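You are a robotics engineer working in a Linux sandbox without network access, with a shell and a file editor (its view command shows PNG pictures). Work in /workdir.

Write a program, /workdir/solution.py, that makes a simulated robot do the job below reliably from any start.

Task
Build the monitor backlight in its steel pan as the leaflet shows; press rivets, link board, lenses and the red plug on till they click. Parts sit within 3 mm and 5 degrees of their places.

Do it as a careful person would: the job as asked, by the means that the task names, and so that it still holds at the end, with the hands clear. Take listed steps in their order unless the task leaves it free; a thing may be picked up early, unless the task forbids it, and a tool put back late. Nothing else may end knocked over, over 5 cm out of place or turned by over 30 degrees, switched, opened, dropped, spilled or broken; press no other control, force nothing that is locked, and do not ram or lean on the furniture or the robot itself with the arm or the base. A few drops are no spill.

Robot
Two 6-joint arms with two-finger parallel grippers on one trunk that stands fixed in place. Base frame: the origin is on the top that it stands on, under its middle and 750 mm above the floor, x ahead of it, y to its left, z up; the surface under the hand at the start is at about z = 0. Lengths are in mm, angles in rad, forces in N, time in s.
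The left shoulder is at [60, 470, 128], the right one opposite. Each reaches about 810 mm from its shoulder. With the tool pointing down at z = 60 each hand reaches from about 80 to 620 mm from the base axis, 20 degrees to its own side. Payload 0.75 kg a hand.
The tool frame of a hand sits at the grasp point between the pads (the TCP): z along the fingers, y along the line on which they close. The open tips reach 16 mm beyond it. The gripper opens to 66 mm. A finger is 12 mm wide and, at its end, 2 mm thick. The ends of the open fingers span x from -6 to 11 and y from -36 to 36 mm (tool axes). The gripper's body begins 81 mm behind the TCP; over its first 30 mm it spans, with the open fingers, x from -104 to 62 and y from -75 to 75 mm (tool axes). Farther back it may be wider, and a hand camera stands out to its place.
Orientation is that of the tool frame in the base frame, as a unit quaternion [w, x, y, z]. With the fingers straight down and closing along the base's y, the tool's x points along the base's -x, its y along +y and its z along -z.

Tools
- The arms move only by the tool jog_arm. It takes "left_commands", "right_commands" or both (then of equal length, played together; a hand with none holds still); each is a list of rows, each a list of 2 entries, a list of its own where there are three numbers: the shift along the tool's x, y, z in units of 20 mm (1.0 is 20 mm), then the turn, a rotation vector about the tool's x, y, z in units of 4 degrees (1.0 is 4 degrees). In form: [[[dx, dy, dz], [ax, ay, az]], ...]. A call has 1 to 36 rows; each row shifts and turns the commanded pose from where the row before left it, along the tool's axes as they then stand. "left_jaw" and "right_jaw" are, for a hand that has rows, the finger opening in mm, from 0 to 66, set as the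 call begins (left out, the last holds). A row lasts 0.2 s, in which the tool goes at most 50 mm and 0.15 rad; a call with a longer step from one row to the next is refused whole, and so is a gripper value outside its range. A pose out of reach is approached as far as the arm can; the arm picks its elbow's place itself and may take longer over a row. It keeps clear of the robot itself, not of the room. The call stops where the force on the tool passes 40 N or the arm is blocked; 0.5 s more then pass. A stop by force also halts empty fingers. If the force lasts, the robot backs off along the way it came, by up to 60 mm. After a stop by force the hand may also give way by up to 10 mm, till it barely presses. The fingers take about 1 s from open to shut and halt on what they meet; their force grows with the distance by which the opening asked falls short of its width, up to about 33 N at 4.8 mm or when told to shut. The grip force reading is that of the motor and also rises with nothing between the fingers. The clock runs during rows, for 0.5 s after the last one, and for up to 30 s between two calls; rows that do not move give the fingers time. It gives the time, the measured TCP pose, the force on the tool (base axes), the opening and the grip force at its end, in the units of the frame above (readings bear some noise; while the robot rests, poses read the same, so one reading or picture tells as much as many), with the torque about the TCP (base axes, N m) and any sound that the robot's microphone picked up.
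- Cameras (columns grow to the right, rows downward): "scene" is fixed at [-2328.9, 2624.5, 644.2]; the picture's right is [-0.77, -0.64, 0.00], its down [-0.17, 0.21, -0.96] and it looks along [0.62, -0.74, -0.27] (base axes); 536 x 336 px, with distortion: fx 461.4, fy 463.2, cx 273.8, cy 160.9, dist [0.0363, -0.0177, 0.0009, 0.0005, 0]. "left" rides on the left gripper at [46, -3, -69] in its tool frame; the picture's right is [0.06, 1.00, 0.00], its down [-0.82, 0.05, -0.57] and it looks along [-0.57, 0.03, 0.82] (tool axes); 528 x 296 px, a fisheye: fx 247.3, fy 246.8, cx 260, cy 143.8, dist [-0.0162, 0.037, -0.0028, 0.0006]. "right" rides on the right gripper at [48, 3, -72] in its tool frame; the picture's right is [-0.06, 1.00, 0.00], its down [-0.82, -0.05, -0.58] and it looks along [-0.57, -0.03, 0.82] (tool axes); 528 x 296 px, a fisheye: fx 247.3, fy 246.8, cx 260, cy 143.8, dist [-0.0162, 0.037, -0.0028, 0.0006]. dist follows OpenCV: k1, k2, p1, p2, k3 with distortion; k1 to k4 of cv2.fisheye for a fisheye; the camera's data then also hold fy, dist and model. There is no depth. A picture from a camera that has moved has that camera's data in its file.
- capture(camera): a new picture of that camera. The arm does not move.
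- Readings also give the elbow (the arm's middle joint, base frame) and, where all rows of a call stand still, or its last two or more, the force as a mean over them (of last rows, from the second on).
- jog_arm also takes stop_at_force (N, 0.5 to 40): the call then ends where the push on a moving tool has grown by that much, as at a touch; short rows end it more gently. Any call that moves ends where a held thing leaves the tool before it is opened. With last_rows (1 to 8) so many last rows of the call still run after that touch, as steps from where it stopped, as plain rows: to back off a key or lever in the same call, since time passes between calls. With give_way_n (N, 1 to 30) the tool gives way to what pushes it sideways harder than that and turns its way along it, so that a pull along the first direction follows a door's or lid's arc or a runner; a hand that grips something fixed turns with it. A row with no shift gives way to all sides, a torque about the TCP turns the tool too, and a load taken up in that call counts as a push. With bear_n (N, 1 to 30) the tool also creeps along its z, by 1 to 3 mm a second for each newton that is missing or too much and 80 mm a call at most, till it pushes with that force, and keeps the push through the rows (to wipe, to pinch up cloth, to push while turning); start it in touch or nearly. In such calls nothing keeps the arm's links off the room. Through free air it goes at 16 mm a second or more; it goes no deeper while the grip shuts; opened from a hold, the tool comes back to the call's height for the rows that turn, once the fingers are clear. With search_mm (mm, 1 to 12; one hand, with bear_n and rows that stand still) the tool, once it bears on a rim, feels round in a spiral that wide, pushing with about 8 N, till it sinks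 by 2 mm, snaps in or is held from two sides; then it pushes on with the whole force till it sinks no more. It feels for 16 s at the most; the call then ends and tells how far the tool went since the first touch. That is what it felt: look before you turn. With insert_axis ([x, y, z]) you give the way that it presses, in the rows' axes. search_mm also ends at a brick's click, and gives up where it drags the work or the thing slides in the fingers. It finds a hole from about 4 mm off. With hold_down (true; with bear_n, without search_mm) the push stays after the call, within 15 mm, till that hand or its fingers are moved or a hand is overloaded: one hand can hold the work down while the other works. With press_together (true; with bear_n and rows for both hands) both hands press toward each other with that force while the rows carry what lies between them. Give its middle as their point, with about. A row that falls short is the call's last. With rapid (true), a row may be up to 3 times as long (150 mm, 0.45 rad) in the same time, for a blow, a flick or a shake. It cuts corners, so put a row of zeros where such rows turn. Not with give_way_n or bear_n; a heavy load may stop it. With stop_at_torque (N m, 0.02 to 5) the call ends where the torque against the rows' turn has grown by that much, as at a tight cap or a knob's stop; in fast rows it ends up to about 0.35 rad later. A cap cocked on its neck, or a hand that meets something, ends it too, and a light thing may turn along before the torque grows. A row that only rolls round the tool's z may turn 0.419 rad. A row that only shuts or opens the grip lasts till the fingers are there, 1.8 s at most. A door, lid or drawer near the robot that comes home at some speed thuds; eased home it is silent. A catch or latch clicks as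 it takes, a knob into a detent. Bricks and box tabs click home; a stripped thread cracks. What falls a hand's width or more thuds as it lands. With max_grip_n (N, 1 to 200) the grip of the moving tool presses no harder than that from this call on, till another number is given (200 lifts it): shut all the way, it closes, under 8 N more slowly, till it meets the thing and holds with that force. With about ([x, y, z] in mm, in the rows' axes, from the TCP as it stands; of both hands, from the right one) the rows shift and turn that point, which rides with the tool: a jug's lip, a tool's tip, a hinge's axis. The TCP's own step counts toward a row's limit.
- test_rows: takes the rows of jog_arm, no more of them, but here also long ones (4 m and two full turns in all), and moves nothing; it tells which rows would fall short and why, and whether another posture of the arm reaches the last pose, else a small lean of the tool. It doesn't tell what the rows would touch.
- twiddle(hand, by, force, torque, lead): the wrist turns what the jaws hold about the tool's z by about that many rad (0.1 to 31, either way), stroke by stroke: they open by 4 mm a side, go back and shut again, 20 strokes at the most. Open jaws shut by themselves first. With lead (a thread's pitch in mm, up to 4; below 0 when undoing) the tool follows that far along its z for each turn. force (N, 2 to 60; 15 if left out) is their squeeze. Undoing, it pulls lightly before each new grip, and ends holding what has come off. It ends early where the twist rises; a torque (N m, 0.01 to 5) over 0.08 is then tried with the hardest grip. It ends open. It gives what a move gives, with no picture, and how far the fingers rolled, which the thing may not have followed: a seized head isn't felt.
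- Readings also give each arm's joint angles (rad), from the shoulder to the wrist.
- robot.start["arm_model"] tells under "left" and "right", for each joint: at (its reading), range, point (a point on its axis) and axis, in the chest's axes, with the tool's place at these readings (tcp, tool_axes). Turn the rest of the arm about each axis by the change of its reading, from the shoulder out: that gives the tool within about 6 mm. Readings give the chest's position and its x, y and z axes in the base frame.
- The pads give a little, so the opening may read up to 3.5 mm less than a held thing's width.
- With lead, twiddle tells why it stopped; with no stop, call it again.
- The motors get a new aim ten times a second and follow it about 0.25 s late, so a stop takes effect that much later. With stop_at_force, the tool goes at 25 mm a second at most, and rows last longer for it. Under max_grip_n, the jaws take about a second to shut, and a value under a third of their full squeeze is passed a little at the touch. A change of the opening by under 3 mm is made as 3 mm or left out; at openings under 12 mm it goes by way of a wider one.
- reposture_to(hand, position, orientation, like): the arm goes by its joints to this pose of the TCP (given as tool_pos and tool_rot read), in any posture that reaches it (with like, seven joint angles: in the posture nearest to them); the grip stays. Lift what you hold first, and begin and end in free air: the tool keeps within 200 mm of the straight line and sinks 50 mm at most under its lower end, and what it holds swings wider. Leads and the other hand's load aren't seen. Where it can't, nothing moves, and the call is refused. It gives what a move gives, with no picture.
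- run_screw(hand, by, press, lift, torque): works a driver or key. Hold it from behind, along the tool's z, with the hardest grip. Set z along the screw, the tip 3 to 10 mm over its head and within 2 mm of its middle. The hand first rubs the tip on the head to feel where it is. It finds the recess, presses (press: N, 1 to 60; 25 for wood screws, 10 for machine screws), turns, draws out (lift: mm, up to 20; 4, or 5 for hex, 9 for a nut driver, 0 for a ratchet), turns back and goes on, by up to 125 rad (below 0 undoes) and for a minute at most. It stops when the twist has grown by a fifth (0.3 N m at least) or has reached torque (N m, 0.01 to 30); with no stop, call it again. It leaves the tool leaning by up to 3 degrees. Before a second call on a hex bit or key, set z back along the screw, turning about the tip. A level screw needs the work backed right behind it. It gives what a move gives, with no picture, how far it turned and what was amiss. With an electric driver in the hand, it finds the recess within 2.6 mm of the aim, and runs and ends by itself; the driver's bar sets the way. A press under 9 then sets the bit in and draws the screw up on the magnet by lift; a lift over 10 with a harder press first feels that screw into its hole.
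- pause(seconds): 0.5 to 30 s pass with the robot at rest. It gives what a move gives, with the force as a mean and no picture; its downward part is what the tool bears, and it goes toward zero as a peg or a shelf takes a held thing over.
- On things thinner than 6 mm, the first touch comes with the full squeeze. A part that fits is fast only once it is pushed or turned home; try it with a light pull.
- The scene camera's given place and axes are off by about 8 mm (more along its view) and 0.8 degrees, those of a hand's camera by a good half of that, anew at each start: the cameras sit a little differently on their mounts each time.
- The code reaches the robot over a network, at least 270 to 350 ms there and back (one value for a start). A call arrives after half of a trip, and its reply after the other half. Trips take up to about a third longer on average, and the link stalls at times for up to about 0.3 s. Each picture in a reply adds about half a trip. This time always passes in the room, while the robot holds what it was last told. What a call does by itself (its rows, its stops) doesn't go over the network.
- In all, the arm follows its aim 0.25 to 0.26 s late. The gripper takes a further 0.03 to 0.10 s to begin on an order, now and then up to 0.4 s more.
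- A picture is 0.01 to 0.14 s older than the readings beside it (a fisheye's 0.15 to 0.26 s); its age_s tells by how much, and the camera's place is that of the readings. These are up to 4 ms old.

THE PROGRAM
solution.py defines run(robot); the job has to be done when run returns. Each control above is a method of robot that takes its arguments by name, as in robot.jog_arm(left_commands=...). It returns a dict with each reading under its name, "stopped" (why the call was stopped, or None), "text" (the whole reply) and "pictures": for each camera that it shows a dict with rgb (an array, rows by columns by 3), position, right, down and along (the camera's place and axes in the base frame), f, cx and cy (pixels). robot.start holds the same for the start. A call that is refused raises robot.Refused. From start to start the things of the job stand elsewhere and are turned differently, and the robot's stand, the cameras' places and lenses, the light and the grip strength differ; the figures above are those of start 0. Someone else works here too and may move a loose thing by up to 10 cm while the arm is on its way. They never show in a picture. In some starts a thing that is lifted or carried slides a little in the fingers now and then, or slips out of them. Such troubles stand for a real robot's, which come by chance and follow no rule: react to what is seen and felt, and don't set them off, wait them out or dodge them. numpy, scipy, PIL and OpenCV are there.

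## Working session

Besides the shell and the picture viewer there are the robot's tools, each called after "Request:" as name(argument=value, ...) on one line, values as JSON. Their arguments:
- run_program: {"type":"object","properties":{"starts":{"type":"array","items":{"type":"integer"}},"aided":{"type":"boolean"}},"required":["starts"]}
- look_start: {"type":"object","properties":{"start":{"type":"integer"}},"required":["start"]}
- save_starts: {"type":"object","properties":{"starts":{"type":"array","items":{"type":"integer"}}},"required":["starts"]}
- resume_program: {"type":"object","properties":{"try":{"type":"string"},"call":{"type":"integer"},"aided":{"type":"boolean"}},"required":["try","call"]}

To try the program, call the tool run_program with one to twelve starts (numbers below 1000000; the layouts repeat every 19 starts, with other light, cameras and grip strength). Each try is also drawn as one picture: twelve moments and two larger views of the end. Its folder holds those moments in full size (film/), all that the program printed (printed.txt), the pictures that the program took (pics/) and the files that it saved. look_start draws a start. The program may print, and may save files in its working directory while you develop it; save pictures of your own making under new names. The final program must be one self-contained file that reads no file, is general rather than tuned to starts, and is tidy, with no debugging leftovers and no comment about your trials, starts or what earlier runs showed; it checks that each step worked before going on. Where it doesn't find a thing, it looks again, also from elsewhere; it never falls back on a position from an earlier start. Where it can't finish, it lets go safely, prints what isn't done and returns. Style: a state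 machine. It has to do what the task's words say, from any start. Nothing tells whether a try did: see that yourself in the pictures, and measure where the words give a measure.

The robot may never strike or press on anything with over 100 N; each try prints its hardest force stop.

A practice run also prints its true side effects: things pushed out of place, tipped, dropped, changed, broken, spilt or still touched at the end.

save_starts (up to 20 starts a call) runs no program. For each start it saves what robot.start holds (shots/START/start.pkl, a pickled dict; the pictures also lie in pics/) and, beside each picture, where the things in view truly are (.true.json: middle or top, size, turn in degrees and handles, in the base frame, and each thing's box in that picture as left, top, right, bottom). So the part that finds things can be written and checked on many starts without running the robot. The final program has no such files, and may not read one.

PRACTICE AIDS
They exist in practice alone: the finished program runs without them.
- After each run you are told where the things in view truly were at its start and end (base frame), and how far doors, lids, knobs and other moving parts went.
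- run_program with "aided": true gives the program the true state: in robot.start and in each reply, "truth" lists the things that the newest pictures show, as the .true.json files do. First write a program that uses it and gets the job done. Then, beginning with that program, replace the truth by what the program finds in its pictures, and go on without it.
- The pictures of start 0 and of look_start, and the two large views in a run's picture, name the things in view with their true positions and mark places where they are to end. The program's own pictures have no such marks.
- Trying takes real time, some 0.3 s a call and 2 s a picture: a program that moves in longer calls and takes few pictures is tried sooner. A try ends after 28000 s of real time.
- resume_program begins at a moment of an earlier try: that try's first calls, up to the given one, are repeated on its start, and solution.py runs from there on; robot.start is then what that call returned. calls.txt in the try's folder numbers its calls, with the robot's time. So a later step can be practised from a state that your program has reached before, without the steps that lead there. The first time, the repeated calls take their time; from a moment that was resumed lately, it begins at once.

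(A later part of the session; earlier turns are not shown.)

```bash
cd /workdir; cat src/f_cell.py src/g_parts.py
```

```text
from e_move import *
# ---------------------------------------------------------------- finding the kit


def plan_view(things, half, step):
    """Seen from above: 1 where these things are light, -1 where they are dark."""
    xs, ys = (np.arange(-n, n + 1, step) for n in half)
    eye = np.array([0, 0, 3000.0])
    points = np.stack(np.broadcast_arrays(xs[:, None], ys, 10.0), -1)
    paint = cast(eye, unit(points.reshape(-1, 3) - eye), things)[2].reshape(points.shape[:2])
    return np.where(PAINT_YUV[paint, 0] > 100, 1.0, -1.0).astype(np.float32)


def guess_kit(pictures, things, step=5.0):
    """Lays the pictures on the table and finds the kit's pattern there. Gives the base's pose in the kit."""
    xs, ys = np.arange(-100, 900, step), np.arange(-750, 750, step)
    points = np.stack(np.broadcast_arrays(xs[:, None], ys, 10.0), -1)
    total, count = np.zeros(points.shape[:2], np.float32), np.zeros(points.shape[:2], np.float32)
    for picture in pictures:
        eye, pixels = picture.frame[:3, 3], picture.project(points)
        rays = unit(points - eye)
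        free = cast(eye, rays.reshape(-1, 3), picture.riders())[0].reshape(count.shape) == 0
        seen = picture.inside(pixels) & free & (rays[..., 2] < -0.55)
        light = picture.sample(pixels)[..., 0]
        if seen.any():
            total += seen * np.tanh(4 * np.log((light + 1) / (0.55 * np.percentile(light[seen], 92))))
            count += seen
    total /= np.maximum(count, 1)
    pattern = np.pad(plan_view(things, (180, 350), step), ((35, 35), (8, 8)))
    middle, best = (np.array(pattern.shape[::-1]) - 1) / 2, (-np.inf, None)
    for turn in np.arange(-40, 41, 4.0):
        turned = cv2.warpAffine(pattern, cv2.getRotationMatrix2D(tuple(middle), turn, 1), pattern.shape[::-1])
        _, score, _, (column, row) = cv2.minMaxLoc(cv2.matchTemplate(total, turned, cv2.TM_CCORR))
        if score > best[0]:
            best = score, pose((xs[row] + middle[1] * step, ys[column] + middle[0] * step, 0), about(2, turn * DEG))
    return inv(best[1])


def fit_camera(picture, things, sigma, stages, most=600):
    """Corrects the picture's pose so that the things fall where they are seen."""
    fit = Fit([picture], things, [], picture.frame @ FOCUS, sigma, stages, spacing=4, most=most)
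    picture.frame = inv(fit.motion) @ picture.frame
    return fit


def search_camera(picture, things, guesses, sigma):
    """Like fit_camera, from several rough guesses."""
    tried = []
    for guess in guesses:
        picture.frame = guess
        tried.append((fit_camera(picture, things, sigma, ((6, 5), (3, 5), (2, 4), (1, 3), (1, 2))), picture.frame))
    fit, picture.frame = max(tried, key=lambda entry: entry[0].support)
    return fit


def fit_mount(arm, pictures):
    """Finds the camera's place on the hand, and its blur, from the open fingers' outlines."""
    lightest = copy.copy(pictures[0])
    lightest.rgb, lightest.own = np.max([p.rgb for p in pictures], 0), []
    lightest.tint(1)
    guesses = [arm.mount @ pose(d) for d in np.r_[[(0, 0, 0)], 7 * np.eye(3), -7 * np.eye(3), [12 * EZ, -12 * EZ]]]
    fit = search_camera(lightest, fingers(arm.opening), guesses, (7, 7, 9, 0.004, 0.004, 0.004))
    fit = fit_camera(lightest, fingers(arm.opening), (3, 3, 3, 0.01, 0.01, 0.01), ((1, 2), (1, 2)))
    if fit.support > 0.4:
        arm.camera = arm.mount = lightest.frame
        arm.mount_weight = np.linalg.inv(2 * fit.cover + np.diag([0.1, 0.1, 0.3, 0.002, 0.002, 0.002]) ** 2)
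    return fit.support


def fit_blur(pictures, things):
    blurs, misfits = np.array([0.6, 0.75, 0.9, 1.1, 1.3, 1.55, 1.8]), []
    for blur in blurs:
        for picture in pictures:
            picture.blur = blur
        misfits.append(np.mean(np.log(np.hstack([Profiles(p, things, [], 1, 6, 200).misfit.min(1) for p in pictures]))))
    return float(blurs[np.argmin(misfits)])


def place_picture(arm, picture):
    """Gives a picture the pose that the arm's readings say, and the fingers that are in its way."""
    picture.frame = arm.tip_at(picture.joints) @ arm.camera
    picture.own = [(solids, inv(arm.camera) @ place) for solids, place in fingers(picture.opening)]


def fit_arm(arm, pictures, things):
    """Calibrates an arm from its first pictures. Gives how many of them agree."""
    arm.base, arm.offsets, arm.sightings = np.eye(4), np.zeros(6), []
    for picture in pictures:
        place_picture(arm, picture)
    arm.base = guess_kit(pictures, things)
    for rough in (True, True, False):
        arm.sightings = []
        for picture in pictures:
            place_picture(arm, picture)
            picture.balance(things)
            turns = np.r_[[(0, 0, 0)], 3 * DEG * np.eye(3)[:2], -3 * DEG * np.eye(3)[:2]] if rough else [(0, 0, 0)]
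            fit = search_camera(picture, things, [picture.frame @ pose(rotation=rot(t)) for t in turns],
                                (15, 15, 15, 0.06, 0.06, 0.06) if rough else (3, 3, 3, 0.01, 0.01, 0.01))
            if fit.support > 0.4:
                arm.sightings.append((picture.joints, picture.frame @ FOCUS, 2 * fit.cover))
        if not arm.sightings:
            return 0
        misses = arm.calibrate(8)
    return int(np.sum(misses < 40))
from f_cell import *
# ---------------------------------------------------------------- the parts and how they can be held

STEEPEST, FLATTEST = 43 * DEG, -53 * DEG        # how far the hand can lean before it meets the table


def finger_points(depths=(0, 2, 4.5, 7.5, 11, 15, 20, 26, 33, 40)):
    """Points on both shut fingers, and the way in which each moves as they open."""
    one = np.array([(x, y, -d) for d in depths for y in (0.1 * d, 1.6 + 0.445 * d)
                    for x in np.linspace(-4.95 - 0.356 * d, 4.95 + 0.196 * d, 4)])
    points = np.r_[one, one * [1, -1, 1]]
    return points, np.repeat([0.5 * EY, -0.5 * EY], len(one), 0)


def body_points():
    """Points on the rest of the hand and the wrist, from between the fingers' ends."""
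    rows = [(26, -60, 55), (-35, -66, 55), (20, -88, 78), (-40, -88, 78), (50, -83, 11), (61, -95, 11),
            (-107, -112, 35), (-118, -130, 35), (-80, -155, 35), (20, -115, 78), (-40, -115, 78)]
    rows += [(x, z, 50) for x in (-45, 45) for z in (-170, -240)]
    return np.array([(x, y, z) for x, z, half in rows for y in np.linspace(-half, half, 2 + half // 13)], float)


(FINGER_POINTS, FINGER_WAYS), BODY_POINTS = finger_points(), body_points()
BODY = [Solid(BODY_POINTS, "finger", False)]
HAND = Solid(np.r_[BODY_POINTS, FINGER_POINTS + FINGER_WAYS * 66], "finger", False)


class Kind:
    """A kind of part.

    turns: the turns about its z that leave it looking the same (0 for any);
    rests: the turns about its x at which it lies still on a table;
    entry: how far above its seat it is clear of it; engaged: how far above it it stays till it is pressed;
    capture: by how much it may miss its seat and still slide in.
    """

    def __init__(self, name, solids, count, turns, rests, entry=0.0, engaged=0.0, capture=0.0):
        self.name, self.solids, self.count, self.turns = name, solids, count, turns
        self.entry, self.engaged, self.capture = entry, engaged, capture
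        self.points = np.vstack([np.linspace(a, b, 2 + int(norm(b - a) / 3))
                                 for s in solids for a, b in s.points[s.edges[s.sharp, :2]]] + [s.points for s in solids])
        self.points = self.points[np.unique(self.points.round(1), axis=0, return_index=True)[1]]
        self.middle = (self.points.min(0) + self.points.max(0)) / 2
        self.reach = np.linalg.norm(self.points - self.middle, axis=1).max()
        self.rests = [self.lying(about(0, angle * DEG)) for angle in rests]
        self.grasps, self.widths, self.costs = np.zeros((0, 4, 4)), np.zeros(0), np.zeros(0)

    def lying(self, rotation):
        """Its pose with this rotation, its middle over the origin and its lowest point at height 0."""
        middle = rotation @ self.middle
        return pose((-middle[0], -middle[1], -(self.points @ rotation[2]).min()), rotation)

    def allow(self, heading, width, across, heights, leans, cost=0.0, deepest=4.0, at=0.0, avoid=(), floors=None):
        """Adds grasps on two faces width apart. Each goes as deep as the table and the part itself let it."""
        frame = about(2, heading)
        patch = np.array([(at + x, 0, z) for x in np.linspace(-across, across, 13)
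                          for z in np.linspace(*heights, 15)]) @ frame.T
        fingers_open = FINGER_POINTS + FINGER_WAYS * (width + 2.5)
        for lean in leans:
            rotation = pointing(heading, lean * DEG)
            under = [rest for rest in (self.rests if floors is None else floors) if rest[2, :3] @ rotation[:, 2] < -0.6]
            options = []
            for side in np.arange(-4, 4.1, 1.0):
                for depth in np.arange(deepest, -5, -0.5):
                    tip = pose(patch.mean(0) + rotation @ (side, 0, depth), rotation)
                    points = apply(tip, fingers_open)
                    if (all(apply(rest, points)[:, 2].min() > 1.2 for rest in under)
                            and all(solid.distance(points).min() > 0.9 for solid in self.solids + list(avoid))):
                        x, _, z = apply(inv(tip), patch).T
                        covered = np.mean((z < -0.7) & (x < 4.2 - 0.196 * z) & (x > -4.2 + 0.356 * z))
                        options.append((0.15 / (covered + 0.01) + 0.03 * abs(side), len(options), tip))
                        break
            if options and min(options)[0] < 1.6:
                self.grasps = np.r_[self.grasps, [min(options)[2]]]
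                self.widths, self.costs = np.r_[self.widths, width], np.r_[self.costs, cost + min(options)[0]]

    def equals(self, place):
        """The poses that look the same as this one; of a round part that lies, those with a level y."""
        if self.turns:
            return place @ turned(2, np.arange(self.turns) * 2 * np.pi / self.turns)
        level = np.arctan2(place[2, 1], place[2, 0])
        return place @ turned(2, level + np.arange(24) * np.pi / 12)


PAN = Kind("pan", pan_shape(), 1, 1, ())
BAR = Kind("light bar", bar_shape(), 2, 1, (0,), 6.3, 0.0, 0.8)
RIVET = Kind("rivet", rivet_shape(), 2, 0, (90, 180), 7.0, 3.7, 0.6)
LINK = Kind("link board", link_shape(), 1, 2, (0, 63.4, 105), 5.6, 1.1, 1.0)
LENS = Kind("lens", lens_shape(), 6, 0, (0, 90, 180), 3.1, 1.2, 1.6)
PLUG = Kind("plug", plug_shape(), 1, 1, (90, -90, 180), 6.8, 3.8, 0.9)
CORD_ROOT = Solid([(x, 2.2 * np.cos(t), 6.35 + 2.2 * np.sin(t)) for x in (8.9, 16) for t in np.arange(8) * np.pi / 4],
                  "red")


def list_grasps():
    every, upper = range(-180, 180, 10), range(-90, 91, 10)
    for heading in (np.pi / 2, -np.pi / 2):
        for at in (18.0, -37.0):
            BAR.allow(heading, 18.4, 4, (0, 3), range(-20, 21, 10), 0.2 * (at < 0), 2.8, at * np.sign(heading), floors=[])
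            BAR.allow(heading, 18.4, 4, (0, 3), [0], 1.5, 0.9, at * np.sign(heading), floors=[])
    for kind, width, heights in ((RIVET, 11.6, (0.3, 8.7)), (LENS, 16.8, (0.3, 7.0))):
        kind.allow(0, width, 0, heights, every,
                   floors=[np.eye(4)] + [rest @ turned(2, a) for rest in kind.rests for a in (np.pi / 2, -np.pi / 2)])
    LINK.allow(0, 10.8, 9, (2, 9.7), range(-40, 41, 10))
    LINK.allow(np.pi / 2, 18.2, 5.3, (2, 9.7), upper, 0.3,
               floors=[rest @ turned(2, a) for rest in LINK.rests for a in (0, np.pi)])
    for heading in (0, np.pi):
        PLUG.allow(heading, 11.0, 8.9, (0, 12.7), range(-40, 41, 10), avoid=[CORD_ROOT], floors=[np.eye(4)])
        PLUG.allow(heading + np.pi / 2, 17.8, 5.5, (0, 12.7), every, avoid=[CORD_ROOT], floors=[np.eye(4)] + PLUG.rests)


list_grasps()


class Part:
    def __init__(self, kind, place, seated=False):
        self.kind, self.place, self.seated = kind, place, seated
        self.home = False           # it has clicked
        self.shunned = []           # (hand, pose of the fingers) of the grasps that went wrong

    @property
    def middle(self):
        return apply(self.place, self.kind.middle)

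    @property
    def thing(self):
        return self.kind.solids, self.place

    @property
    def in_pan(self):
        return bool(np.all(np.abs(apply(self.place, self.kind.points)[:, :2]) < (68, 115), 1).any())


class Seat:
    """Where a part belongs, on the part in another seat."""

    def __init__(self, kind, on, position, part=None):
        self.kind, self.on, self.position, self.part = kind, on, position, part
        self.tried = False          # a part has been brought here

    @property
    def place(self):
        place = self.on.part.place @ pose(self.position)
        return place if place[0, 0] > 0 else place @ turned(2, np.pi)

    @property
    def drawn(self):
        """Its pose if all that bears it sat exactly as drawn."""
        return self.on.drawn @ pose(self.position) if self.on else self.part.place

    def like(self, place):
        """The seat's pose, turned about its z to be as near to this pose as the part's shape allows."""
        between = self.place[:3, :3].T @ place[:3, :3]
        turn = np.arctan2(between[1, 0] - between[0, 1], between[0, 0] + between[1, 1])
        return self.place @ turned(2, turn - wrap(turn, 2 * np.pi / self.kind.turns) if self.kind.turns else turn)

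    def holds(self, place):
        """Whether a part with this pose is in the seat, pressed home or not."""
        off = inv(self.like(place)) @ place
        corners = apply(off, self.kind.points) - self.kind.points
        return bool(np.linalg.norm(corners[:, :2], axis=1).max() < 2.6 and corners[:, 2].min() > -2.6
                    and corners[:, 2].max() < max(self.kind.engaged + 1.7, 2.6))


def list_seats(pan):
    """The seats in the leaflet's order; of the lenses, those that are hardest to reach come first."""
    jig = Seat(PAN, None, (0, 0, 0), pan)
    bars = [Seat(BAR, jig, (x, 0, BAR_LEVEL)) for x in (RIB_X, -RIB_X)]
    link = Seat(LINK, jig, (0, BLADE_Y, 25))
    return (bars + [Seat(RIVET, bar, (0, BOSS_Y, 3)) for bar in bars] + [link]
            + [Seat(LENS, bar, (0, y, 3)) for y in LED_YS for bar in bars] + [Seat(PLUG, link, (0, 0, 9.8))])
```

```bash
cd /workdir; cat src/h_plan.py src/i_find.py
```

```text
from g_parts import *
# ---------------------------------------------------------------- planning grasps and ways

TRAVEL = 58.0           # the fingertips' height between places
WALL = -575.0           # how far to the right the upper arm may swing
REGRASP = 4.0           # the cost of putting a part down on the way
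SPOTS = [(-120, y) for y in range(-250, 131, 50)] + [(x, y) for x in (-60, 0, 60, 110) for y in (-165, -210, -280)]
PLUG_SPOTS = [(40, 148), (80, 148), (115, 145), (110, 110), (115, 70), (115, 40)]


class Ground:
    """The height of things as seen from above, in cells of a millimetre, also widened by some margins."""
    CORNER, SIZE = np.array([-420, -660]), np.array([800, 1320])

    def __init__(self, things=(), under=None):
        self.heights = np.zeros(self.SIZE, np.float32) if under is None else under.heights.copy()
        self.widened = {}
        for solids, place in things:
            for solid in solids:
                self.add(solid, place)

    def add(self, solid, place):
        corners = apply(place, solid.points)[:, :2] - self.CORNER
        low, high = (np.clip(v, 0, self.SIZE).astype(int) for v in (corners.min(0), corners.max(0) + 2))
        xs, ys = (np.arange(low[k], high[k]) + self.CORNER[k] for k in (0, 1))
        top, bottom = np.full((len(xs), len(ys)), np.inf), -np.inf
        for plane in solid.planes:
            normal = place[:3, :3] @ plane[:3]
            level = normal @ place[:3, 3] - plane[3] - normal[0] * xs[:, None] - normal[1] * ys
            if normal[2] > -1e-4:
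                top = np.minimum(top, level / max(normal[2], 1e-4))
            else:
                bottom = np.maximum(bottom, level / normal[2])
        patch = self.heights[low[0]:high[0], low[1]:high[1]]
        patch[:] = np.maximum(patch, np.where(top >= bottom, top, 0))

    def height(self, points, margin=0):
        if margin not in self.widened:
            disc = cv2.getStructuringElement(cv2.MORPH_ELLIPSE, (2 * abs(margin) + 1,) * 2)
            self.widened[margin] = (cv2.dilate if margin > 0 else cv2.erode)(self.heights, disc)
        cells = np.clip((points[..., :2] - self.CORNER + 0.5).astype(int), 0, self.SIZE - 1)
        return self.widened[margin][cells[..., 0], cells[..., 1]]

    def gap(self, points, margin):
        """How high the lowest of the points is above what lies within the margin of it."""
        return (points[..., 2] - self.height(points, margin)).min(-1)


def surroundings(arms):
    """Room that is not the hands': the leaflet and cartons behind the kit, the wall, and the robot's stand."""
    leaflet = Solid([(x, y, z) for x, z in ((168, 0), (380, 0), (380, 292)) for y in (-216, 236)], "white")
    things = [([leaflet, box((255, 380), (-660, 660), (0, 90), "any"), box((-420, 380), (-660, -620), (0, 900), "any"),
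                box((-130, 150), (345, 660), (0, 85), "any")], np.eye(4))]
    for arm in arms:
        x, y, _ = arm.shoulder
        things.append(([box((x - 105, x + 105), (y - 105, y + 105), (0, 50), "any"),
                        box((x - 70, x + 70), (y - 70, y + 70), (0, 175), "any"),
                        box((-100, 90), (-470, 470), (0, 30), "any"), box((-60, 45), (-70, 70), (0, 900), "any")],
                       arm.base))
    return things


def raised(tips, height=TRAVEL):
    return shifted(tips, np.maximum(height - tips[..., 2, 3], 12)[..., None] * EZ)


def strain(arm, tips):
    """How awkward these poses are for the arm; infinite where it cannot take them."""
    q = arm.joints_for(tips)
    corner = apply(arm.base, arm.shoulder + 300 * np.sin(q[..., 1, None]) * about(2, arm.sign * q[..., 0])[..., 0])
    cost = (3 * np.maximum(0.95 - q[..., 2], 0) + 3 * np.maximum(0.6 - q[..., 4], 0)
            + 3 * np.maximum(q[..., 4] - 1.95, 0) + 0.12 * q[..., 3] ** 2 + 0.04 * q[..., 5] ** 2
            + 0.03 * np.maximum(WALL + 20 - corner[..., 1], 0))
    return np.where(np.all((q > JOINT_LOW) & (q < JOINT_HIGH), -1) & (corner[..., 1] > WALL), cost, np.inf)


def rate_hand(arm, ground, tips):
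    """The cost of coming straight down to each of these poses, leaving aside what the fingers meet."""
    costs = np.full(tips.shape[:-2], np.inf)
    lean = np.arctan2(tips[..., 2, 0], -tips[..., 2, 2])
    able = (lean < STEEPEST) & (lean > FLATTEST) & (np.abs(tips[..., 2, 1]) < 0.3)
    some = tips[able]
    above = raised(some)
    cost = np.maximum(strain(arm, some), strain(arm, above)) + 0.7 * lean[able] ** 2 + 20 * some[:, 2, 1] ** 2
    cost[np.abs(arm.joints_for(some) - arm.joints_for(above)).max(-1, initial=0) > 0.6] = np.inf
    near = np.isfinite(cost)
    gap = ground.gap(spread_out(some[near], BODY_POINTS), 8)
    cost[near] += np.where(gap > 3, 0.06 * np.maximum(18 - gap, 0), np.inf)
    costs[able] = cost
    return costs


def finger_gap(ground, tips, openings, margin):
    return ground.gap(spread_out(tips, FINGER_POINTS + FINGER_WAYS * openings[..., None, None]), margin)


class Options:
    """For each grasp of a part that lies in a given way: its cost to one arm, and the best pose of the fingers."""

    def __init__(self, arm, kind, place, ground, fingers_too=True, own=None, cord=None):
        tips = kind.equals(place)[:, None] @ kind.grasps
        costs = rate_hand(arm, ground, tips)
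        openings = np.broadcast_to(kind.widths + 7, costs.shape).copy()
        able = np.isfinite(costs)
        if fingers_too and able.any():
            some, shut, cost = tips[able], openings[able] - 7, costs[able]
            cost += np.where(finger_gap(ground, some, shut, 1) > 0.3, 0, np.inf)
            tried = []
            for spare, price in ((13, 0.0), (9, 0.15), (6, 0.4)):
                tried.append(price + np.where(finger_gap(own or ground, some, shut + spare, 1) > 0.3, 0, np.inf)
                             + 0.6 * (finger_gap(ground, some, shut + spare, 3) < 0.3)
                             + sum(0.1 * np.clip(-finger_gap(cord, some, shut + gap, 2), 0, 12)
                                   for gap in (2, spare) if cord))
            costs[able], openings[able] = cost + np.min(tried, 0), shut + np.array([13, 9, 6])[np.argmin(tried, 0)]
        best = costs.argmin(0), np.arange(len(kind.grasps))
        self.costs, self.tips, self.openings, self.place = costs[best], tips[best], openings[best], place


class Move:
    """One carry: which arm takes the part how, and where it leaves it."""

    def __init__(self, arm, part, grasp, start, end, final, cost):
        self.arm, self.part, self.final, self.cost = arm, part, final, cost
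        self.grasp, self.width = part.kind.grasps[grasp], part.kind.widths[grasp]
        self.pick, self.opening, self.release = start.tips[grasp], start.openings[grasp], end.openings[grasp]
        self.target = end.tips[grasp] @ inv(self.grasp)


def spare_places(kind, ground):
    """Ways to lay a part down on free spots of the board; the plug's cord is to point away from the pan."""
    places = []
    for spot in PLUG_SPOTS if kind is PLUG else SPOTS:
        for rest in kind.rests:
            upright = not kind.turns and abs(rest[2, 2]) > 0.9
            for turn in [0] if upright else np.arange(12) * np.pi / 6:
                place = pose((*spot, BOARD_TOP), about(2, turn)) @ rest
                if (ground.height(apply(place, kind.points), 13).max() < BOARD_TOP + 0.5
                        and (kind is not PLUG or place[0, 0] > -0.1)):
                    places.append(place)
    return places


def plan_move(arms, part, seat, ground, cord=None, direct=True, stops=True):
    """The first carry on the cheapest way to the seat, with stops on the board where one grasp will not do."""
    kind, own = part.kind, Ground([part.thing], ground)
    starts = [Options(arm, kind, part.place, ground, own=own, cord=cord) for arm in arms]
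    ends = [Options(arm, kind, seat, ground) for arm in arms]
    first = np.array([start.costs for start in starts]) + kind.costs
    for side, tip in part.shunned:
        for row, arm, start in zip(first, arms, starts):
            row += (arm.side == side) * 2.0 * (np.abs(start.tips[:, :3, :3] - tip[:3, :3]).max((1, 2)) < 0.4)
    last = np.array([end.costs for end in ends])
    total = first + last + (0 if direct else np.inf)
    a, g = np.unravel_index(total.argmin(), total.shape)
    move = Move(arms[a], part, g, starts[a], ends[a], True, total[a, g])
    places = spare_places(kind, ground) if stops and move.cost > REGRASP + 1 else []
    if places:
        halts = [[Options(arm, kind, place, ground, False) for arm in arms] for place in places]
        costs = np.array([[option.costs for option in halt] for halt in halts])
        onward = (costs + kind.costs + last).min((1, 2))
        for _ in range(2):
            arriving = (costs + onward[:, None, None] + REGRASP).min(0)
            onward = np.minimum(onward, (costs + kind.costs + arriving).min((1, 2)))
        far = np.array([0.002 * norm(place[:3, 3] - part.middle) for place in places])
        total = first + costs + (onward + far)[:, None, None] + REGRASP
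        s, a, g = np.unravel_index(total.argmin(), total.shape)
        if total[s, a, g] < move.cost:
            move = Move(arms[a], part, g, starts[a], halts[s][a], False, total[s, a, g])
    return move if np.isfinite(move.cost) else None


class Search:
    """Where a seat is likeliest to be, given the taps that missed it."""
    STEP = 0.2

    def __init__(self, capture):
        xs = np.arange(-4, 4.01, self.STEP)
        self.offsets, self.capture = np.stack(np.meshgrid(xs, xs), -1), capture
        squares = np.sum(self.offsets ** 2, -1)
        self.odds = np.exp(-0.5 * squares / 0.5 ** 2) + 0.06 * np.exp(-0.5 * squares / 1.4 ** 2)

    def best(self):
        hits = cv2.GaussianBlur(self.odds, (0, 0), np.hypot(0.5 * self.capture, 0.4) / self.STEP)
        return self.offsets[np.unravel_index(hits.argmax(), hits.shape)]

    def missed(self, offset):
        self.odds *= 1 - 0.92 / (1 + (np.linalg.norm(self.offsets - offset, axis=-1) / self.capture) ** 6)
from h_plan import *
# ---------------------------------------------------------------- finding parts in pictures

TO_HUE = np.array([[0.33, 0.42, 0.25], [-1.0, 1.0, 0.0], [-0.5, -0.5, 1.0]])     # brightness, green, blue
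LOOKS = {   # paint, how far its brightness and its hue may stray, and the length and width that it covers
    BAR: ("white", 0.2, 0.05, 196, 14), RIVET: ("black", 0.25, 0.06, 9, 9), LINK: ("green", 0.45, 0.2, 86, 10),
    LENS: ("lens", 0.25, 0.04, 13, 13), PLUG: ("red", 0.45, 0.25, 11, 11),
}
HOLDERS = {RIVET: [pose((*spot, HOLDER_TOP)) for spot in RIVET_HOLDERS],
           PLUG: [pose((*PLUG_HOLDER, HOLDER_TOP), about(2, np.pi / 2))]}
NEARBY = 24.0           # how far from its last known place a close look finds a part


def hues(rgb):
    return np.log(np.maximum(rgb, 0) + 12) @ TO_HUE.T


def stencil(length, width, turn, step):
    """Weights that average over an oblong, or over a disc if it is as wide as long."""
    x = np.arange(-int(length / 2 / step) - 1, int(length / 2 / step) + 2) * step
    along, across = x[:, None] * np.cos(turn) + x * np.sin(turn), x * np.cos(turn) - x[:, None] * np.sin(turn)
    inside = (length / 2 - np.hypot(along, across) if length == width
              else np.minimum(length / 2 - np.abs(along), width / 2 - np.abs(across)))
    weights = np.clip(inside / step + 0.5, 0, 1)
    return weights / weights.sum()


class Traces:
    """How much each spot of the table looks like each kind of part, rather than like what is known to be there."""
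    STEP = 2.0

    def __init__(self, pictures, things, floor):
        self.pictures, self.things, self.ground = pictures, things, Ground(things)
        xs, ys = np.arange(-250, 251, self.STEP), np.arange(-530, 361, self.STEP)
        self.points = np.stack(np.broadcast_arrays(xs[:, None], ys, 0.0), -1)
        self.open = (floor.height(self.points) < 25) & (self.ground.height(self.points, 4) < 24.5)
        self.points[..., 2] = np.minimum(self.ground.height(self.points), 10.5) + 5
        self.weight = np.zeros(self.open.shape, np.float32)
        self.votes = {kind: np.zeros_like(self.weight) for kind in LOOKS}
        for picture in pictures:
            self.add(picture, things)

    def add(self, picture, things):
        to, pixels = self.points - picture.frame[:3, 3], picture.project(self.points)
        distance = np.linalg.norm(to, axis=-1)
        steepness = -to[..., 2] / distance
        seen = picture.inside(pixels, 4) & (steepness > 0.55) & (distance < 380) & self.open
        paint, normal = np.zeros(seen.shape, np.uint8), np.zeros(to.shape) + EZ
        _, _, paint[seen], normal[seen] = cast(picture.frame[:3, 3], unit(to[seen]), things + picture.riders())
        up = normal[..., 2]
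        seen &= cv2.dilate(np.uint8(paint == PAINT_NAMES.index("finger")), np.ones((5, 5))) == 0
        seen &= (paint != PAINT_NAMES.index("steel")) | (up > 0.5)          # the pan's walls are mirrors
        if not seen.any():
            return
        colour = hues(picture.sample(pixels, picture.rgb))
        known = hues(PAINT_RGB[paint] * (0.6 + 0.4 * np.clip(up, 0, 1))[..., None])
        light = np.median((colour - known)[seen], 0)
        for number in np.unique(paint[seen]):
            mine = seen & (paint == number)
            if mine.sum() > 1500:
                known[mine] += np.median((colour - known)[mine], 0) - light
        uneven = np.where(seen[..., None], colour - known - light, np.indices(seen.shape).sum(0)[..., None] % 2 * 2 - 1)
        colour -= light + (cv2.medianBlur(np.uint8(np.clip(uneven * 150 + 128.5, 0, 255)), 25) - 128.0) / 150
        low, high = (f(known, np.ones((3, 3))) for f in (cv2.erode, cv2.dilate))
        strange = np.sum(((colour - np.clip(colour, low, high)) / (0.15, 0.03, 0.04)) ** 2, -1)
        weight = seen * steepness ** 2 * (200 / np.maximum(distance, 150)) ** 2
        self.weight += weight
        for kind, (name, shade, tinge, _, _) in LOOKS.items():
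            unlike = np.sum(((colour - hues(np.array(PAINTS[name][:3]))) / (shade, tinge, 1.5 * tinge)) ** 2, -1)
            self.votes[kind] += weight * np.clip((np.minimum(strange, 14) - unlike) / 6, 0, 1)

    def peaks(self, kind, most, around):
        """The likeliest places of this kind of part, as (score, middle, heading of its length)."""
        length, width = LOOKS[kind][3:]
        turns = np.arange(36) * np.pi / 36 if length > width else [0.0]
        share = self.votes[kind] / (self.weight + 0.1)
        scores = np.array([cv2.filter2D(share, -1, stencil(length, width, turn, self.STEP)) for turn in turns])
        if kind is RIVET:                       # unlike a shadow, it has nothing as dark around it
            wide, narrow = (cv2.filter2D(share, -1, stencil(size, size, 0, self.STEP)) for size in (34, 20))
            scores -= 3.06 * wide - 1.06 * narrow
        best, found = scores.max(0), []
        if around is not None:
            best = best * (np.linalg.norm((self.points - around)[..., :2], axis=-1) < NEARBY)
        for _ in range(most):
            cell = np.unravel_index(best.argmax(), best.shape)
            turn, to = turns[scores[(slice(None), *cell)].argmax()], self.points - self.points[cell]
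            top = (best > 0.93 * best[cell]) & (np.linalg.norm(to, axis=-1) < 6)
            found.append((best[cell], self.points[top].mean(0) if top.any() else self.points[cell], turn))
            along, across, _ = np.moveaxis(np.abs(to @ about(2, turn)), -1, 0)
            best = np.where((along < length + 2) & (across < width + 2 + 0.1 * length), 0, best)
        return found

    def sightings(self, kind, most, sockets, last=None):
        """Poses that such a part may have, as (merit, pose).

        It may lie loose or stand in one of the sockets. With its last known pose, only what is near that counts.
        """
        around = None if last is None else apply(last, kind.middle)
        leads = [(score, middle, guesses_for(kind, middle, self.ground, heading))
                 for score, middle, heading in self.peaks(kind, most, around) if score > 0.3]
        expected = [place for place in sockets if last is None or norm(apply(place, kind.middle) - around) < NEARBY]
        for place in expected + ([] if last is None else [last]):
            middle = apply(place, kind.middle)
            near = [guesses for _, spot, guesses in leads if norm((spot - middle)[:2]) < 10]
            if near:
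                near[0].append(place)
            else:
                leads.append((0.0, middle, [place]))
        found = []
        for score, middle, guesses in leads:
            views = best_views(self.pictures, middle, 3)
            for end in apply(guesses[0], [(0, -90, 3), (0, 90, 3)]) if kind is BAR else ():
                views += [view for view in best_views(self.pictures, end, 1) if view not in views]
            if views:
                fitness, place = self.locate(kind, guesses, views, expected)
                found.append((max(score, 0.45) + fitness, cord_end(place, views) if kind is PLUG else place))
                note("seen", kind.name, apply(place, kind.middle), score, fitness, place[:3, 2])
        return found

    def locate(self, kind, guesses, views, sockets):
        """Tries all guesses roughly and the best ones closely. Gives how well the best pose fits, and that pose."""
        def rated(guess, **options):
            place, fit = refine(kind, guess, views, self.things, **options)
            points = apply(place, kind.points)
            amiss = max(self.ground.gap(points, 2), -self.ground.gap(points, -2))       # it hovers or is sunk
            if any(norm(place[:3, 3] - s[:3, 3]) < 2 + kind.engaged and place[2, 2] > 0.9 for s in sockets):
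                amiss = 0
            return fit.support - min(0.08 * max(amiss - 1, 0), 0.4) - clashes(kind, place, views, self.things), place
        rough = [rated(guess, sigma=(3, 3, 1, 0.1, 0.1, 0.25), stages=((2, 5), (1, 3)), most=120) for guess in guesses]
        return max((rated(place) for _, place in sorted(rough, key=merit_of, reverse=True)[:5]), key=merit_of)


def clashes(kind, place, pictures, others):
    """The share of a part's surface for which the pictures show quite another colour."""
    inner = apply(place, np.vstack([s.centre + share * (s.points - s.centre) for s in kind.solids for share in (0.4, 0.7)]))
    wrong = [False]
    for picture in pictures:
        eye, pixels = picture.frame[:3, 3], picture.project(inner)
        _, label, paint, _ = cast(eye, unit(inner - eye), [(kind.solids, place)] + others + picture.riders())
        unlike = np.abs(hues(picture.sample(pixels[None], picture.rgb)[0]) - hues(PAINT_RGB[paint]) + (0.1, 0, 0))
        wrong += list((unlike > (1.0, 0.45, 0.6)).any(1)[picture.inside(pixels) & (label // 100000 == 1)])
    return np.mean(wrong)


def dropped(kind, place, ground):
    """The pose lowered onto the ground, and tipped as far as that lets it sink."""
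    middle = apply(place, kind.middle)
    tips = np.array([0, 1, 2, 3.5, 5, 7, 10, 14, 18, 23, 28, 32, 36, 40, 44]) * DEG
    ways = about(2, np.arange(8) * np.pi / 4)[:, None]
    turns = (ways @ about(0, tips) @ np.swapaxes(ways, -1, -2)).reshape(-1, 3, 3)
    places = pose(middle, turns) @ pose(-middle) @ place
    gaps = ground.gap(spread_out(places, kind.points), 0)
    best = np.argmax(gaps - 1.5 * np.tile(tips, 8))
    return shifted(places[best], -gaps[best] * EZ)


def guesses_for(kind, middle, ground, heading=0.0):
    """The ways in which a part may lie with its middle about here; the heading is that of a long part."""
    guesses = []
    for rest in kind.rests:
        level = abs(rest[2, 2]) > 0.9
        if kind is BAR:
            turns = [heading - np.pi / 2, heading + np.pi / 2]
        elif kind is LINK:
            turns = [heading, heading + np.pi][:2 - level]
        else:
            turns = [0] if level and not kind.turns else np.arange(12) * np.pi / 6
        for slide in (-12, -6, 0, 6, 12) if kind is BAR else (0,):
            spot = (middle[0] + slide * np.cos(heading), middle[1] + slide * np.sin(heading), 0)
            guesses += [dropped(kind, pose(spot, about(2, turn)) @ rest, ground) for turn in turns]
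    return guesses


def refine(kind, place, pictures, others, sigma=(1.5, 1.5, 0.7, 0.05, 0.05, 0.1), stages=((1, 3), (1, 2)), most=300):
    """The pose near this one that fits the pictures best, and that fit."""
    fit = Fit(pictures, [(kind.solids, place)], others, pose(apply(place, kind.middle)), sigma, stages, 2.5, most)
    return fit.motion @ place, fit


def best_views(pictures, point, count):
    """The pictures that show a point best."""
    rated = []
    for picture in pictures:
        around, eye = point + 9 * np.r_[np.eye(3)[:2], -np.eye(3)[:2]], picture.frame[:3, 3]
        if picture.inside(picture.project(around), 6).all() and not cast(eye, unit(around - eye), picture.riders())[0].any():
            rated.append(((eye - point)[2] ** 0.5 / norm(eye - point) ** 1.5, len(rated), picture))
    return [picture for _, _, picture in sorted(rated, reverse=True)[:count]]


def reddish(picture, points):
    """Whether the picture shows the cord's red at these points, which come in rows and columns."""
    pixels = picture.project(points)
    return (hues(picture.sample(pixels, picture.rgb))[..., 1] < -0.65) & picture.inside(pixels)


def cord_end(place, pictures):
    """The plug's pose, turned so that its x points to the end from which the cord leaves."""
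    ends, shares = (place, place @ turned(2, np.pi)), []
    for end in ends:
        points = apply(end, [(x, y, 6.35) for x in (10.5, 12, 13.5, 15) for y in (-0.8, 0.8)])
        red = [0.5]
        for picture in pictures:
            eye = picture.frame[:3, 3]
            clear = cast(eye, unit(points - eye), [(PLUG.solids, place)] + picture.riders())[0] == 0
            red += list(reddish(picture, points[None])[0, clear])
        shares.append(np.mean(red))
    note("cord end", shares)
    return ends[np.argmax(shares)]


def cord_near(part, pictures):
    """The ground that the cord makes around a part: all that is red in every picture, and not the part's own."""
    xs, ys = (np.arange(-40, 41) + round(part.middle[k]) for k in (0, 1))
    cord = Ground()
    for z in np.arange(2.0, 36, 2):
        points = np.stack(np.broadcast_arrays(xs[:, None], ys, z), -1)
        red = np.all([reddish(picture, points) for picture in pictures], 0)
        for solid in part.kind.solids if part.kind is PLUG else ():
            red &= solid.distance(apply(inv(part.place), points)) > 4
        cells = np.clip(points[red, :2].astype(int) - cord.CORNER, 0, cord.SIZE - 1)
        cord.heights[cells[:, 0], cells[:, 1]] = z
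    return cord
```

```bash
cd /workdir; cat src/j_work.py
```

```text
from i_find import *
# ---------------------------------------------------------------- the two arms at the kit

# The first pictures: the left TCP's x, y, z, heading and lean in the base frame; the right one mirrors it.
FIRST_VIEWS = ((270, 200, 200, -10, 20), (330, 130, 170, -75, 15), (260, 30, 160, -110, 5),
               (250, 60, 130, 20, 10), (300, 170, 130, -40, -10))
OVERVIEWS = ((-50, -190), (-50, -320), (110, -320), (120, -170), (120, -20), (90, 130), (0, 215), (-90, 0))
WIDER_VIEWS = ((0, -40), (-150, -170), (-70, -420), (60, -420), (190, -330), (110, 260), (-100, 250), (-150, 100))
FOUND = 0.9             # the least merit of a part that is really there


class Cell:
    """Both arms, what is known of the parts, and the ways to look and move among them."""

    def __init__(self, robot):
        self.link = Link(robot)
        self.arms = [Arm("left", self.link), Arm("right", self.link)]
        self.pan = Part(PAN, np.eye(4), seated=True)
        self.parts, self.seats = [self.pan], list_seats(self.pan)
        self.floor = None
        self.refuted = []           # (kind, middle) where a closer look or the fingers found no such part

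    def other(self, arm):
        return self.arms[arm is self.arms[0]]

    def things(self, without=None):
        held = [arm.load for arm in self.arms]
        return [(KIT, np.eye(4))] + [part.thing for part in self.parts if part is not without and part not in held]

    def landmarks(self):
        return [(KIT, np.eye(4))] + [part.thing for part in self.parts if part.seated and part.kind in (PAN, BAR)]

    def ground(self, without=None):
        return Ground(self.things(without)[1:], self.floor)

    def missing(self, kind):
        return kind.count - sum(part.kind is kind for part in self.parts)

    def snap(self, arm):
        picture = Picture(self.link.call("capture", camera=arm.side)["pictures"][arm.side])
        picture.joints, picture.opening, picture.blur = arm.joints, arm.opening, arm.blur
        place_picture(arm, picture)
        return picture

    def look(self, arm):
        """A picture, with its colours balanced and its pose checked against the kit."""
        picture, other = self.snap(arm), self.other(arm)
        hand = [(solids, other.tip @ place) for solids, place in fingers(other.opening) + [(BODY, np.eye(4))]]
        picture.hiding = hand + [(a.load.kind.solids, a.tip @ a.hold) for a in self.arms if a.load]
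        factors = picture.balance(self.things())
        if factors is None:
            picture.tint(arm.colours)
        else:
            arm.colours = factors
        fit = fit_camera(picture, self.landmarks(), (1.5, 1.5, 1.5, 0.008, 0.008, 0.008), ((2, 3), (1, 3), (1, 2)))
        if fit.support > 0.35 and fit.count > 80:
            arm.sightings.append((picture.joints, picture.frame @ FOCUS, 2 * fit.cover))
            arm.calibrate()
        place_picture(arm, picture)
        if fit.count > 80:
            fit_camera(picture, self.landmarks(), (0.3, 0.3, 0.3, 0.002, 0.002, 0.002), ((1, 2),))
        picture.hiding = hand
        return picture

    def calibrate(self, arm, lift):
        """Finds the kit and the arm's errors from pictures of the kit as it is delivered. Gives them if they agree."""
        side, pictures = -arm.sign, []
        kit = self.landmarks() + [(BAR.solids, pose((0, y, REST_TOP), about(2, np.pi / 2))) for y in REST_YS]
        for x, y, z, heading, lean in FIRST_VIEWS:
            tcp = pose((x, side * y, z + lift), pointing(side * heading * DEG, lean * DEG))
            arm.follow([arm.solve(tcp)], jaw=66, rest=1)
            pictures.append(self.snap(arm))
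        fit_mount(arm, pictures)
        if fit_arm(arm, pictures, kit) < 3:
            return []
        arm.blur = fit_blur(pictures, kit)
        return pictures

    def park(self, arm):
        spot = arm.base @ pose((270, -arm.sign * 340, 130), pointing(arm.sign * 0.55))
        if norm(arm.tip[:3, 3] - spot[:3, 3]) > 40:
            if self.floor is None:
                arm.follow([arm.joints_for(spot)])
            else:
                self.swing(arm, spot)
            arm.anchor()

    def travel(self, arm, tip, **options):
        self.park(self.other(arm))
        self.swing(arm, tip, **options)

    def swing(self, arm, tip, **options):
        """Rises, goes over whatever lies between, and comes down to the pose."""
        ground, start = self.ground(), arm.tip
        points = np.r_[BODY_POINTS, FINGER_POINTS[::3] + FINGER_WAYS[::3] * arm.opening]
        if arm.load:
            points = np.r_[points, apply(arm.hold, arm.load.kind.points[::4])]
        ends = [t if t[2, 3] > TRAVEL - 14 else raised(t) for t in (start, tip)]
        first, last = (arm.joints_for(t) for t in ends)
        count = 1 + int(max(np.abs(last - first).max() / 0.12, norm(tip[:3, 3] - start[:3, 3]) / 30))
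        tips = np.array([arm.tip_at(q) for q in np.linspace(first, last, count + 1)])
        level = np.linspace(ends[0][2, 3], ends[1][2, 3], count + 1)
        tips = shifted(tips, np.maximum(level - tips[:, 2, 3], 0)[:, None] * EZ)
        lifts = np.clip(14 - ground.gap(spread_out(tips, points), 8), 0, 90) * (count > 1)
        lifts = (lifts[:, None] - 12 * np.abs(np.subtract.outer(*[np.arange(count + 1)] * 2))).max(0)
        tips = list(shifted(tips, lifts[:, None] * EZ))
        arm.follow(arm.joints_for(np.array(line(start, tips[0]) + tips[1:] + line(tips[-1], tip))), **options)

    @staticmethod
    def facing(arm, point):
        return np.arctan2(*(point - apply(arm.base, arm.shoulder))[1::-1])

    def viewpoint(self, arm, point, ground, lean, heading, ahead):
        """A pose near the given lean and heading that has the point so far ahead of the fingers, and its cost."""
        turns, leans = (v.ravel() for v in np.meshgrid(np.arange(-150, 151, 15), np.arange(-35, 41, 5)))
        rotations = pointing(self.facing(arm, point) + turns * DEG, leans * DEG)
        tips = pose(point - rotations @ ahead, rotations)
        tips = shifted(tips, np.maximum(TRAVEL - 10 - tips[:, 2, 3], 0)[:, None] * EZ)
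        costs = 0.4 * rate_hand(arm, ground, tips) + ((leans - lean) / 33) ** 2 + ((turns - heading) / 81) ** 2
        costs[finger_gap(ground, tips, np.full(len(tips), 66.0), 8) < 6] = np.inf
        return tips[costs.argmin()], costs.min()

    def views(self, point, angles, ahead):
        """Pictures of a point, one for each (lean, heading), by the arm that is better placed."""
        ground, point = self.ground(), np.array(point, float)
        plans = [[self.viewpoint(arm, point, ground, *pair, ahead) for pair in angles] for arm in self.arms]
        costs = [np.mean([min(cost, 20) for _, cost in plan]) + 0.002 * norm(arm.tip[:3, 3] - point)
                 for arm, plan in zip(self.arms, plans)]
        arm, pictures = self.arms[np.argmin(costs)], []
        for tip, cost in plans[np.argmin(costs)]:
            if np.isfinite(cost):
                self.travel(arm, tip, jaw=66, rest=1)
                pictures.append(self.look(arm))
        return pictures

    def close_views(self, part, turn=0):
        ahead = (-12, 0, 85) if part.kind is BAR else (8, 0, 42)
        return self.views(part.middle, ((-22, 35 + turn), (12, -20 + turn)), ahead)

    def overviews(self, spots, turn=0):
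        return [picture for spot in spots for picture in self.views((*spot, 10), [(20, turn)], (-30, 0, 100))]

    def sockets(self, kind):
        """Where such a part may stand upright: in a holder, or in a seat that is not known to be taken."""
        return HOLDERS.get(kind, []) + [seat.place for seat in self.seats
                                        if seat.kind is kind and seat.tried and seat.on.part and not seat.part]

    def credit(self, kind, sightings):
        """The sightings that are to be believed, the best first; those in places that proved empty count less."""
        rated = []
        for merit, place in sightings:
            doubts = sum(k is kind and norm(spot - apply(place, kind.middle)) < 9 for k, spot in self.refuted)
            rated.append((merit - 0.25 * min(doubts, 2), place))
        return [place for merit, place in sorted(rated, key=merit_of, reverse=True) if merit > FOUND]

    def take_stock(self, pictures):
        """Adds the parts that are missing, as far as the pictures show them; large ones come first."""
        for kinds in ((BAR, LINK, PLUG), (LENS, RIVET)):
            kinds = [kind for kind in kinds if self.missing(kind)]
            traces = Traces(pictures, self.things(), self.floor) if kinds else None
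            for kind in kinds:
                for place in self.credit(kind, traces.sightings(kind, self.missing(kind) + 2, self.sockets(kind))):
                    part = Part(kind, place)
                    if self.missing(kind) and all(norm(p.middle - part.middle) > 10 for p in self.parts if not p.seated):
                        self.parts.append(part)

    def find_again(self, part, pictures):
        """Corrects the part's place by close pictures. Gives whether they show it near where it was."""
        traces = Traces(pictures, self.things(part), self.floor)
        found = self.credit(part.kind, traces.sightings(part.kind, 2, self.sockets(part.kind), part.place))
        if found:
            part.place = found[0]
        return bool(found)

    def doubt(self, part):
        self.refuted.append((part.kind, part.middle))

    def watch(self, holder):
        """A picture of what one hand holds, taken from the side by the other; none if there is no room for that."""
        arm, kind, place = self.other(holder), holder.load.kind, holder.tip @ holder.hold
        marks = apply(place, [(0, 0, kind.points[:, 2].min()), (0, 0, 0), kind.middle])
        turns, leans, sights, spans = (v.ravel() for v in np.meshgrid(
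            np.arange(-60, 61, 15) * DEG, np.arange(-30, 21, 5) * DEG, np.array([30, 42, 54]) * DEG, (150, 180, 210)))
        rotations = pointing(self.facing(arm, marks[1]) + turns, leans)
        rays = (rotations @ about(1, -sights))[..., 2]
        tips = pose(marks[1] - spans[:, None] * rays - rotations @ arm.camera[:3, 3], rotations)
        ground, outline = self.ground(), np.r_[BODY_POINTS, HAND.points[-len(FINGER_POINTS)::3]]
        between = inv(holder.tip) @ tips
        room = np.minimum(*(HAND.distance(spread_out(frames, outline)).min(1) for frames in (between, np.linalg.inv(between))))
        hand = [(solids, holder.tip @ frame) for solids, frame in fingers(holder.opening) + [(BODY, np.eye(4))]]
        hidden = sum(weight * (cast(mark, -rays, hand)[0] > 0) for mark, weight in zip(marks, (3, 1, 0.3)))
        own = unit(marks[1] - (holder.tip @ holder.camera)[:3, 3])
        costs = (0.4 * rate_hand(arm, ground, tips) + hidden + spans / 60 + 3 * (rays @ own) ** 2
                 + 10 * (rays[:, 2] + 0.57) ** 2 + 0.05 * np.maximum(60 - room, 0))
        costs[(room < 35) | (finger_gap(ground, tips, np.full(len(tips), 66.0), 8) < 15)] = np.inf
        best = costs.argmin()
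        note("watch", costs[best], room[best], hidden[best], spans[best], rays[best], rays[best] @ own)
        if not np.isfinite(costs[best]):
            return []
        self.swing(arm, tips[best], jaw=66, rest=1)
        picture = self.look(arm)
        self.park(arm)
        return [picture]

    def see_load(self, arm, pictures):
        """Finds where the held part sits between the fingers, also if it has slid. Gives how well that fits."""
        kind, pivot = arm.load.kind, arm.tip @ pose((0, 0, -1.5))
        turn, wide = 0.02 if kind is BAR else 0.06, 2.0 if len(pictures) > 1 else 1.0
        sigma = (0.7 * wide, 0.4, 0.4 * wide ** 2, 0.01 * wide, turn * wide, 0.02)
        tried = []
        for x, z, pitch in ((0, 0, 0), (3, 0, 0), (-3, 0, 0), (0, 3, 0), (0, 0, 3), (0, 0, -3), (0, 1, 7), (0, 1, -7)):
            start = pivot @ exp6(np.array([x, 0, z, 0, pitch * turn, 0.0])) @ inv(pivot) @ arm.tip @ arm.hold
            fit = Fit(pictures, [(kind.solids, start)], self.things(), pivot, sigma, ((2, 4), (1, 3), (1, 2)), 2.0)
            tried.append((fit.support - 0.1 * bool(tried), fit.motion @ start))
            note("load", (x, z, pitch), fit.support, fit.count, fit.twist[:3], fit.twist[3:] / DEG, fit.spread[:3])
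            if tried[0][0] > 0.6:
                break
        support, arm.load.place = max(tried, key=merit_of)
        arm.hold = inv(arm.tip) @ arm.load.place
        return support

    def see_seat(self, pictures, seat):
        """Finds where the pan has got to in its jig, and then the part that bears the seat. Gives how well that fits."""
        built, bearer = [part for part in self.parts if part.seated], seat.on.part
        others = [(KIT, np.eye(4))] + [part.thing for part in self.parts if not part.seated]
        fit = Fit(pictures, [part.thing for part in built], others, pose(seat.place[:3, 3]),
                  (0.6, 0.6, 0.1, 0.0005, 0.0005, 0.004), ((1, 3), (1, 2)))
        for part in built:
            part.place = fit.motion @ part.place
        note("pan", fit.support, fit.count, fit.twist[:3], self.pan.place[:3, 3])
        if bearer is not self.pan:
            fit = Fit(pictures, [bearer.thing], [part.thing for part in built if part is not bearer] + others,
                      pose(seat.place[:3, 3]), (0.8, 0.4, 0.05, 0.0005, 0.0005, 0.006), ((1, 4), (1, 2)), 2.0)
            bearer.place = fit.motion @ bearer.place
            note("bearer", fit.support, fit.count, fit.twist[:3], "off", seat.place[:3, 3] - seat.drawn[:3, 3])
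        return fit.support
```

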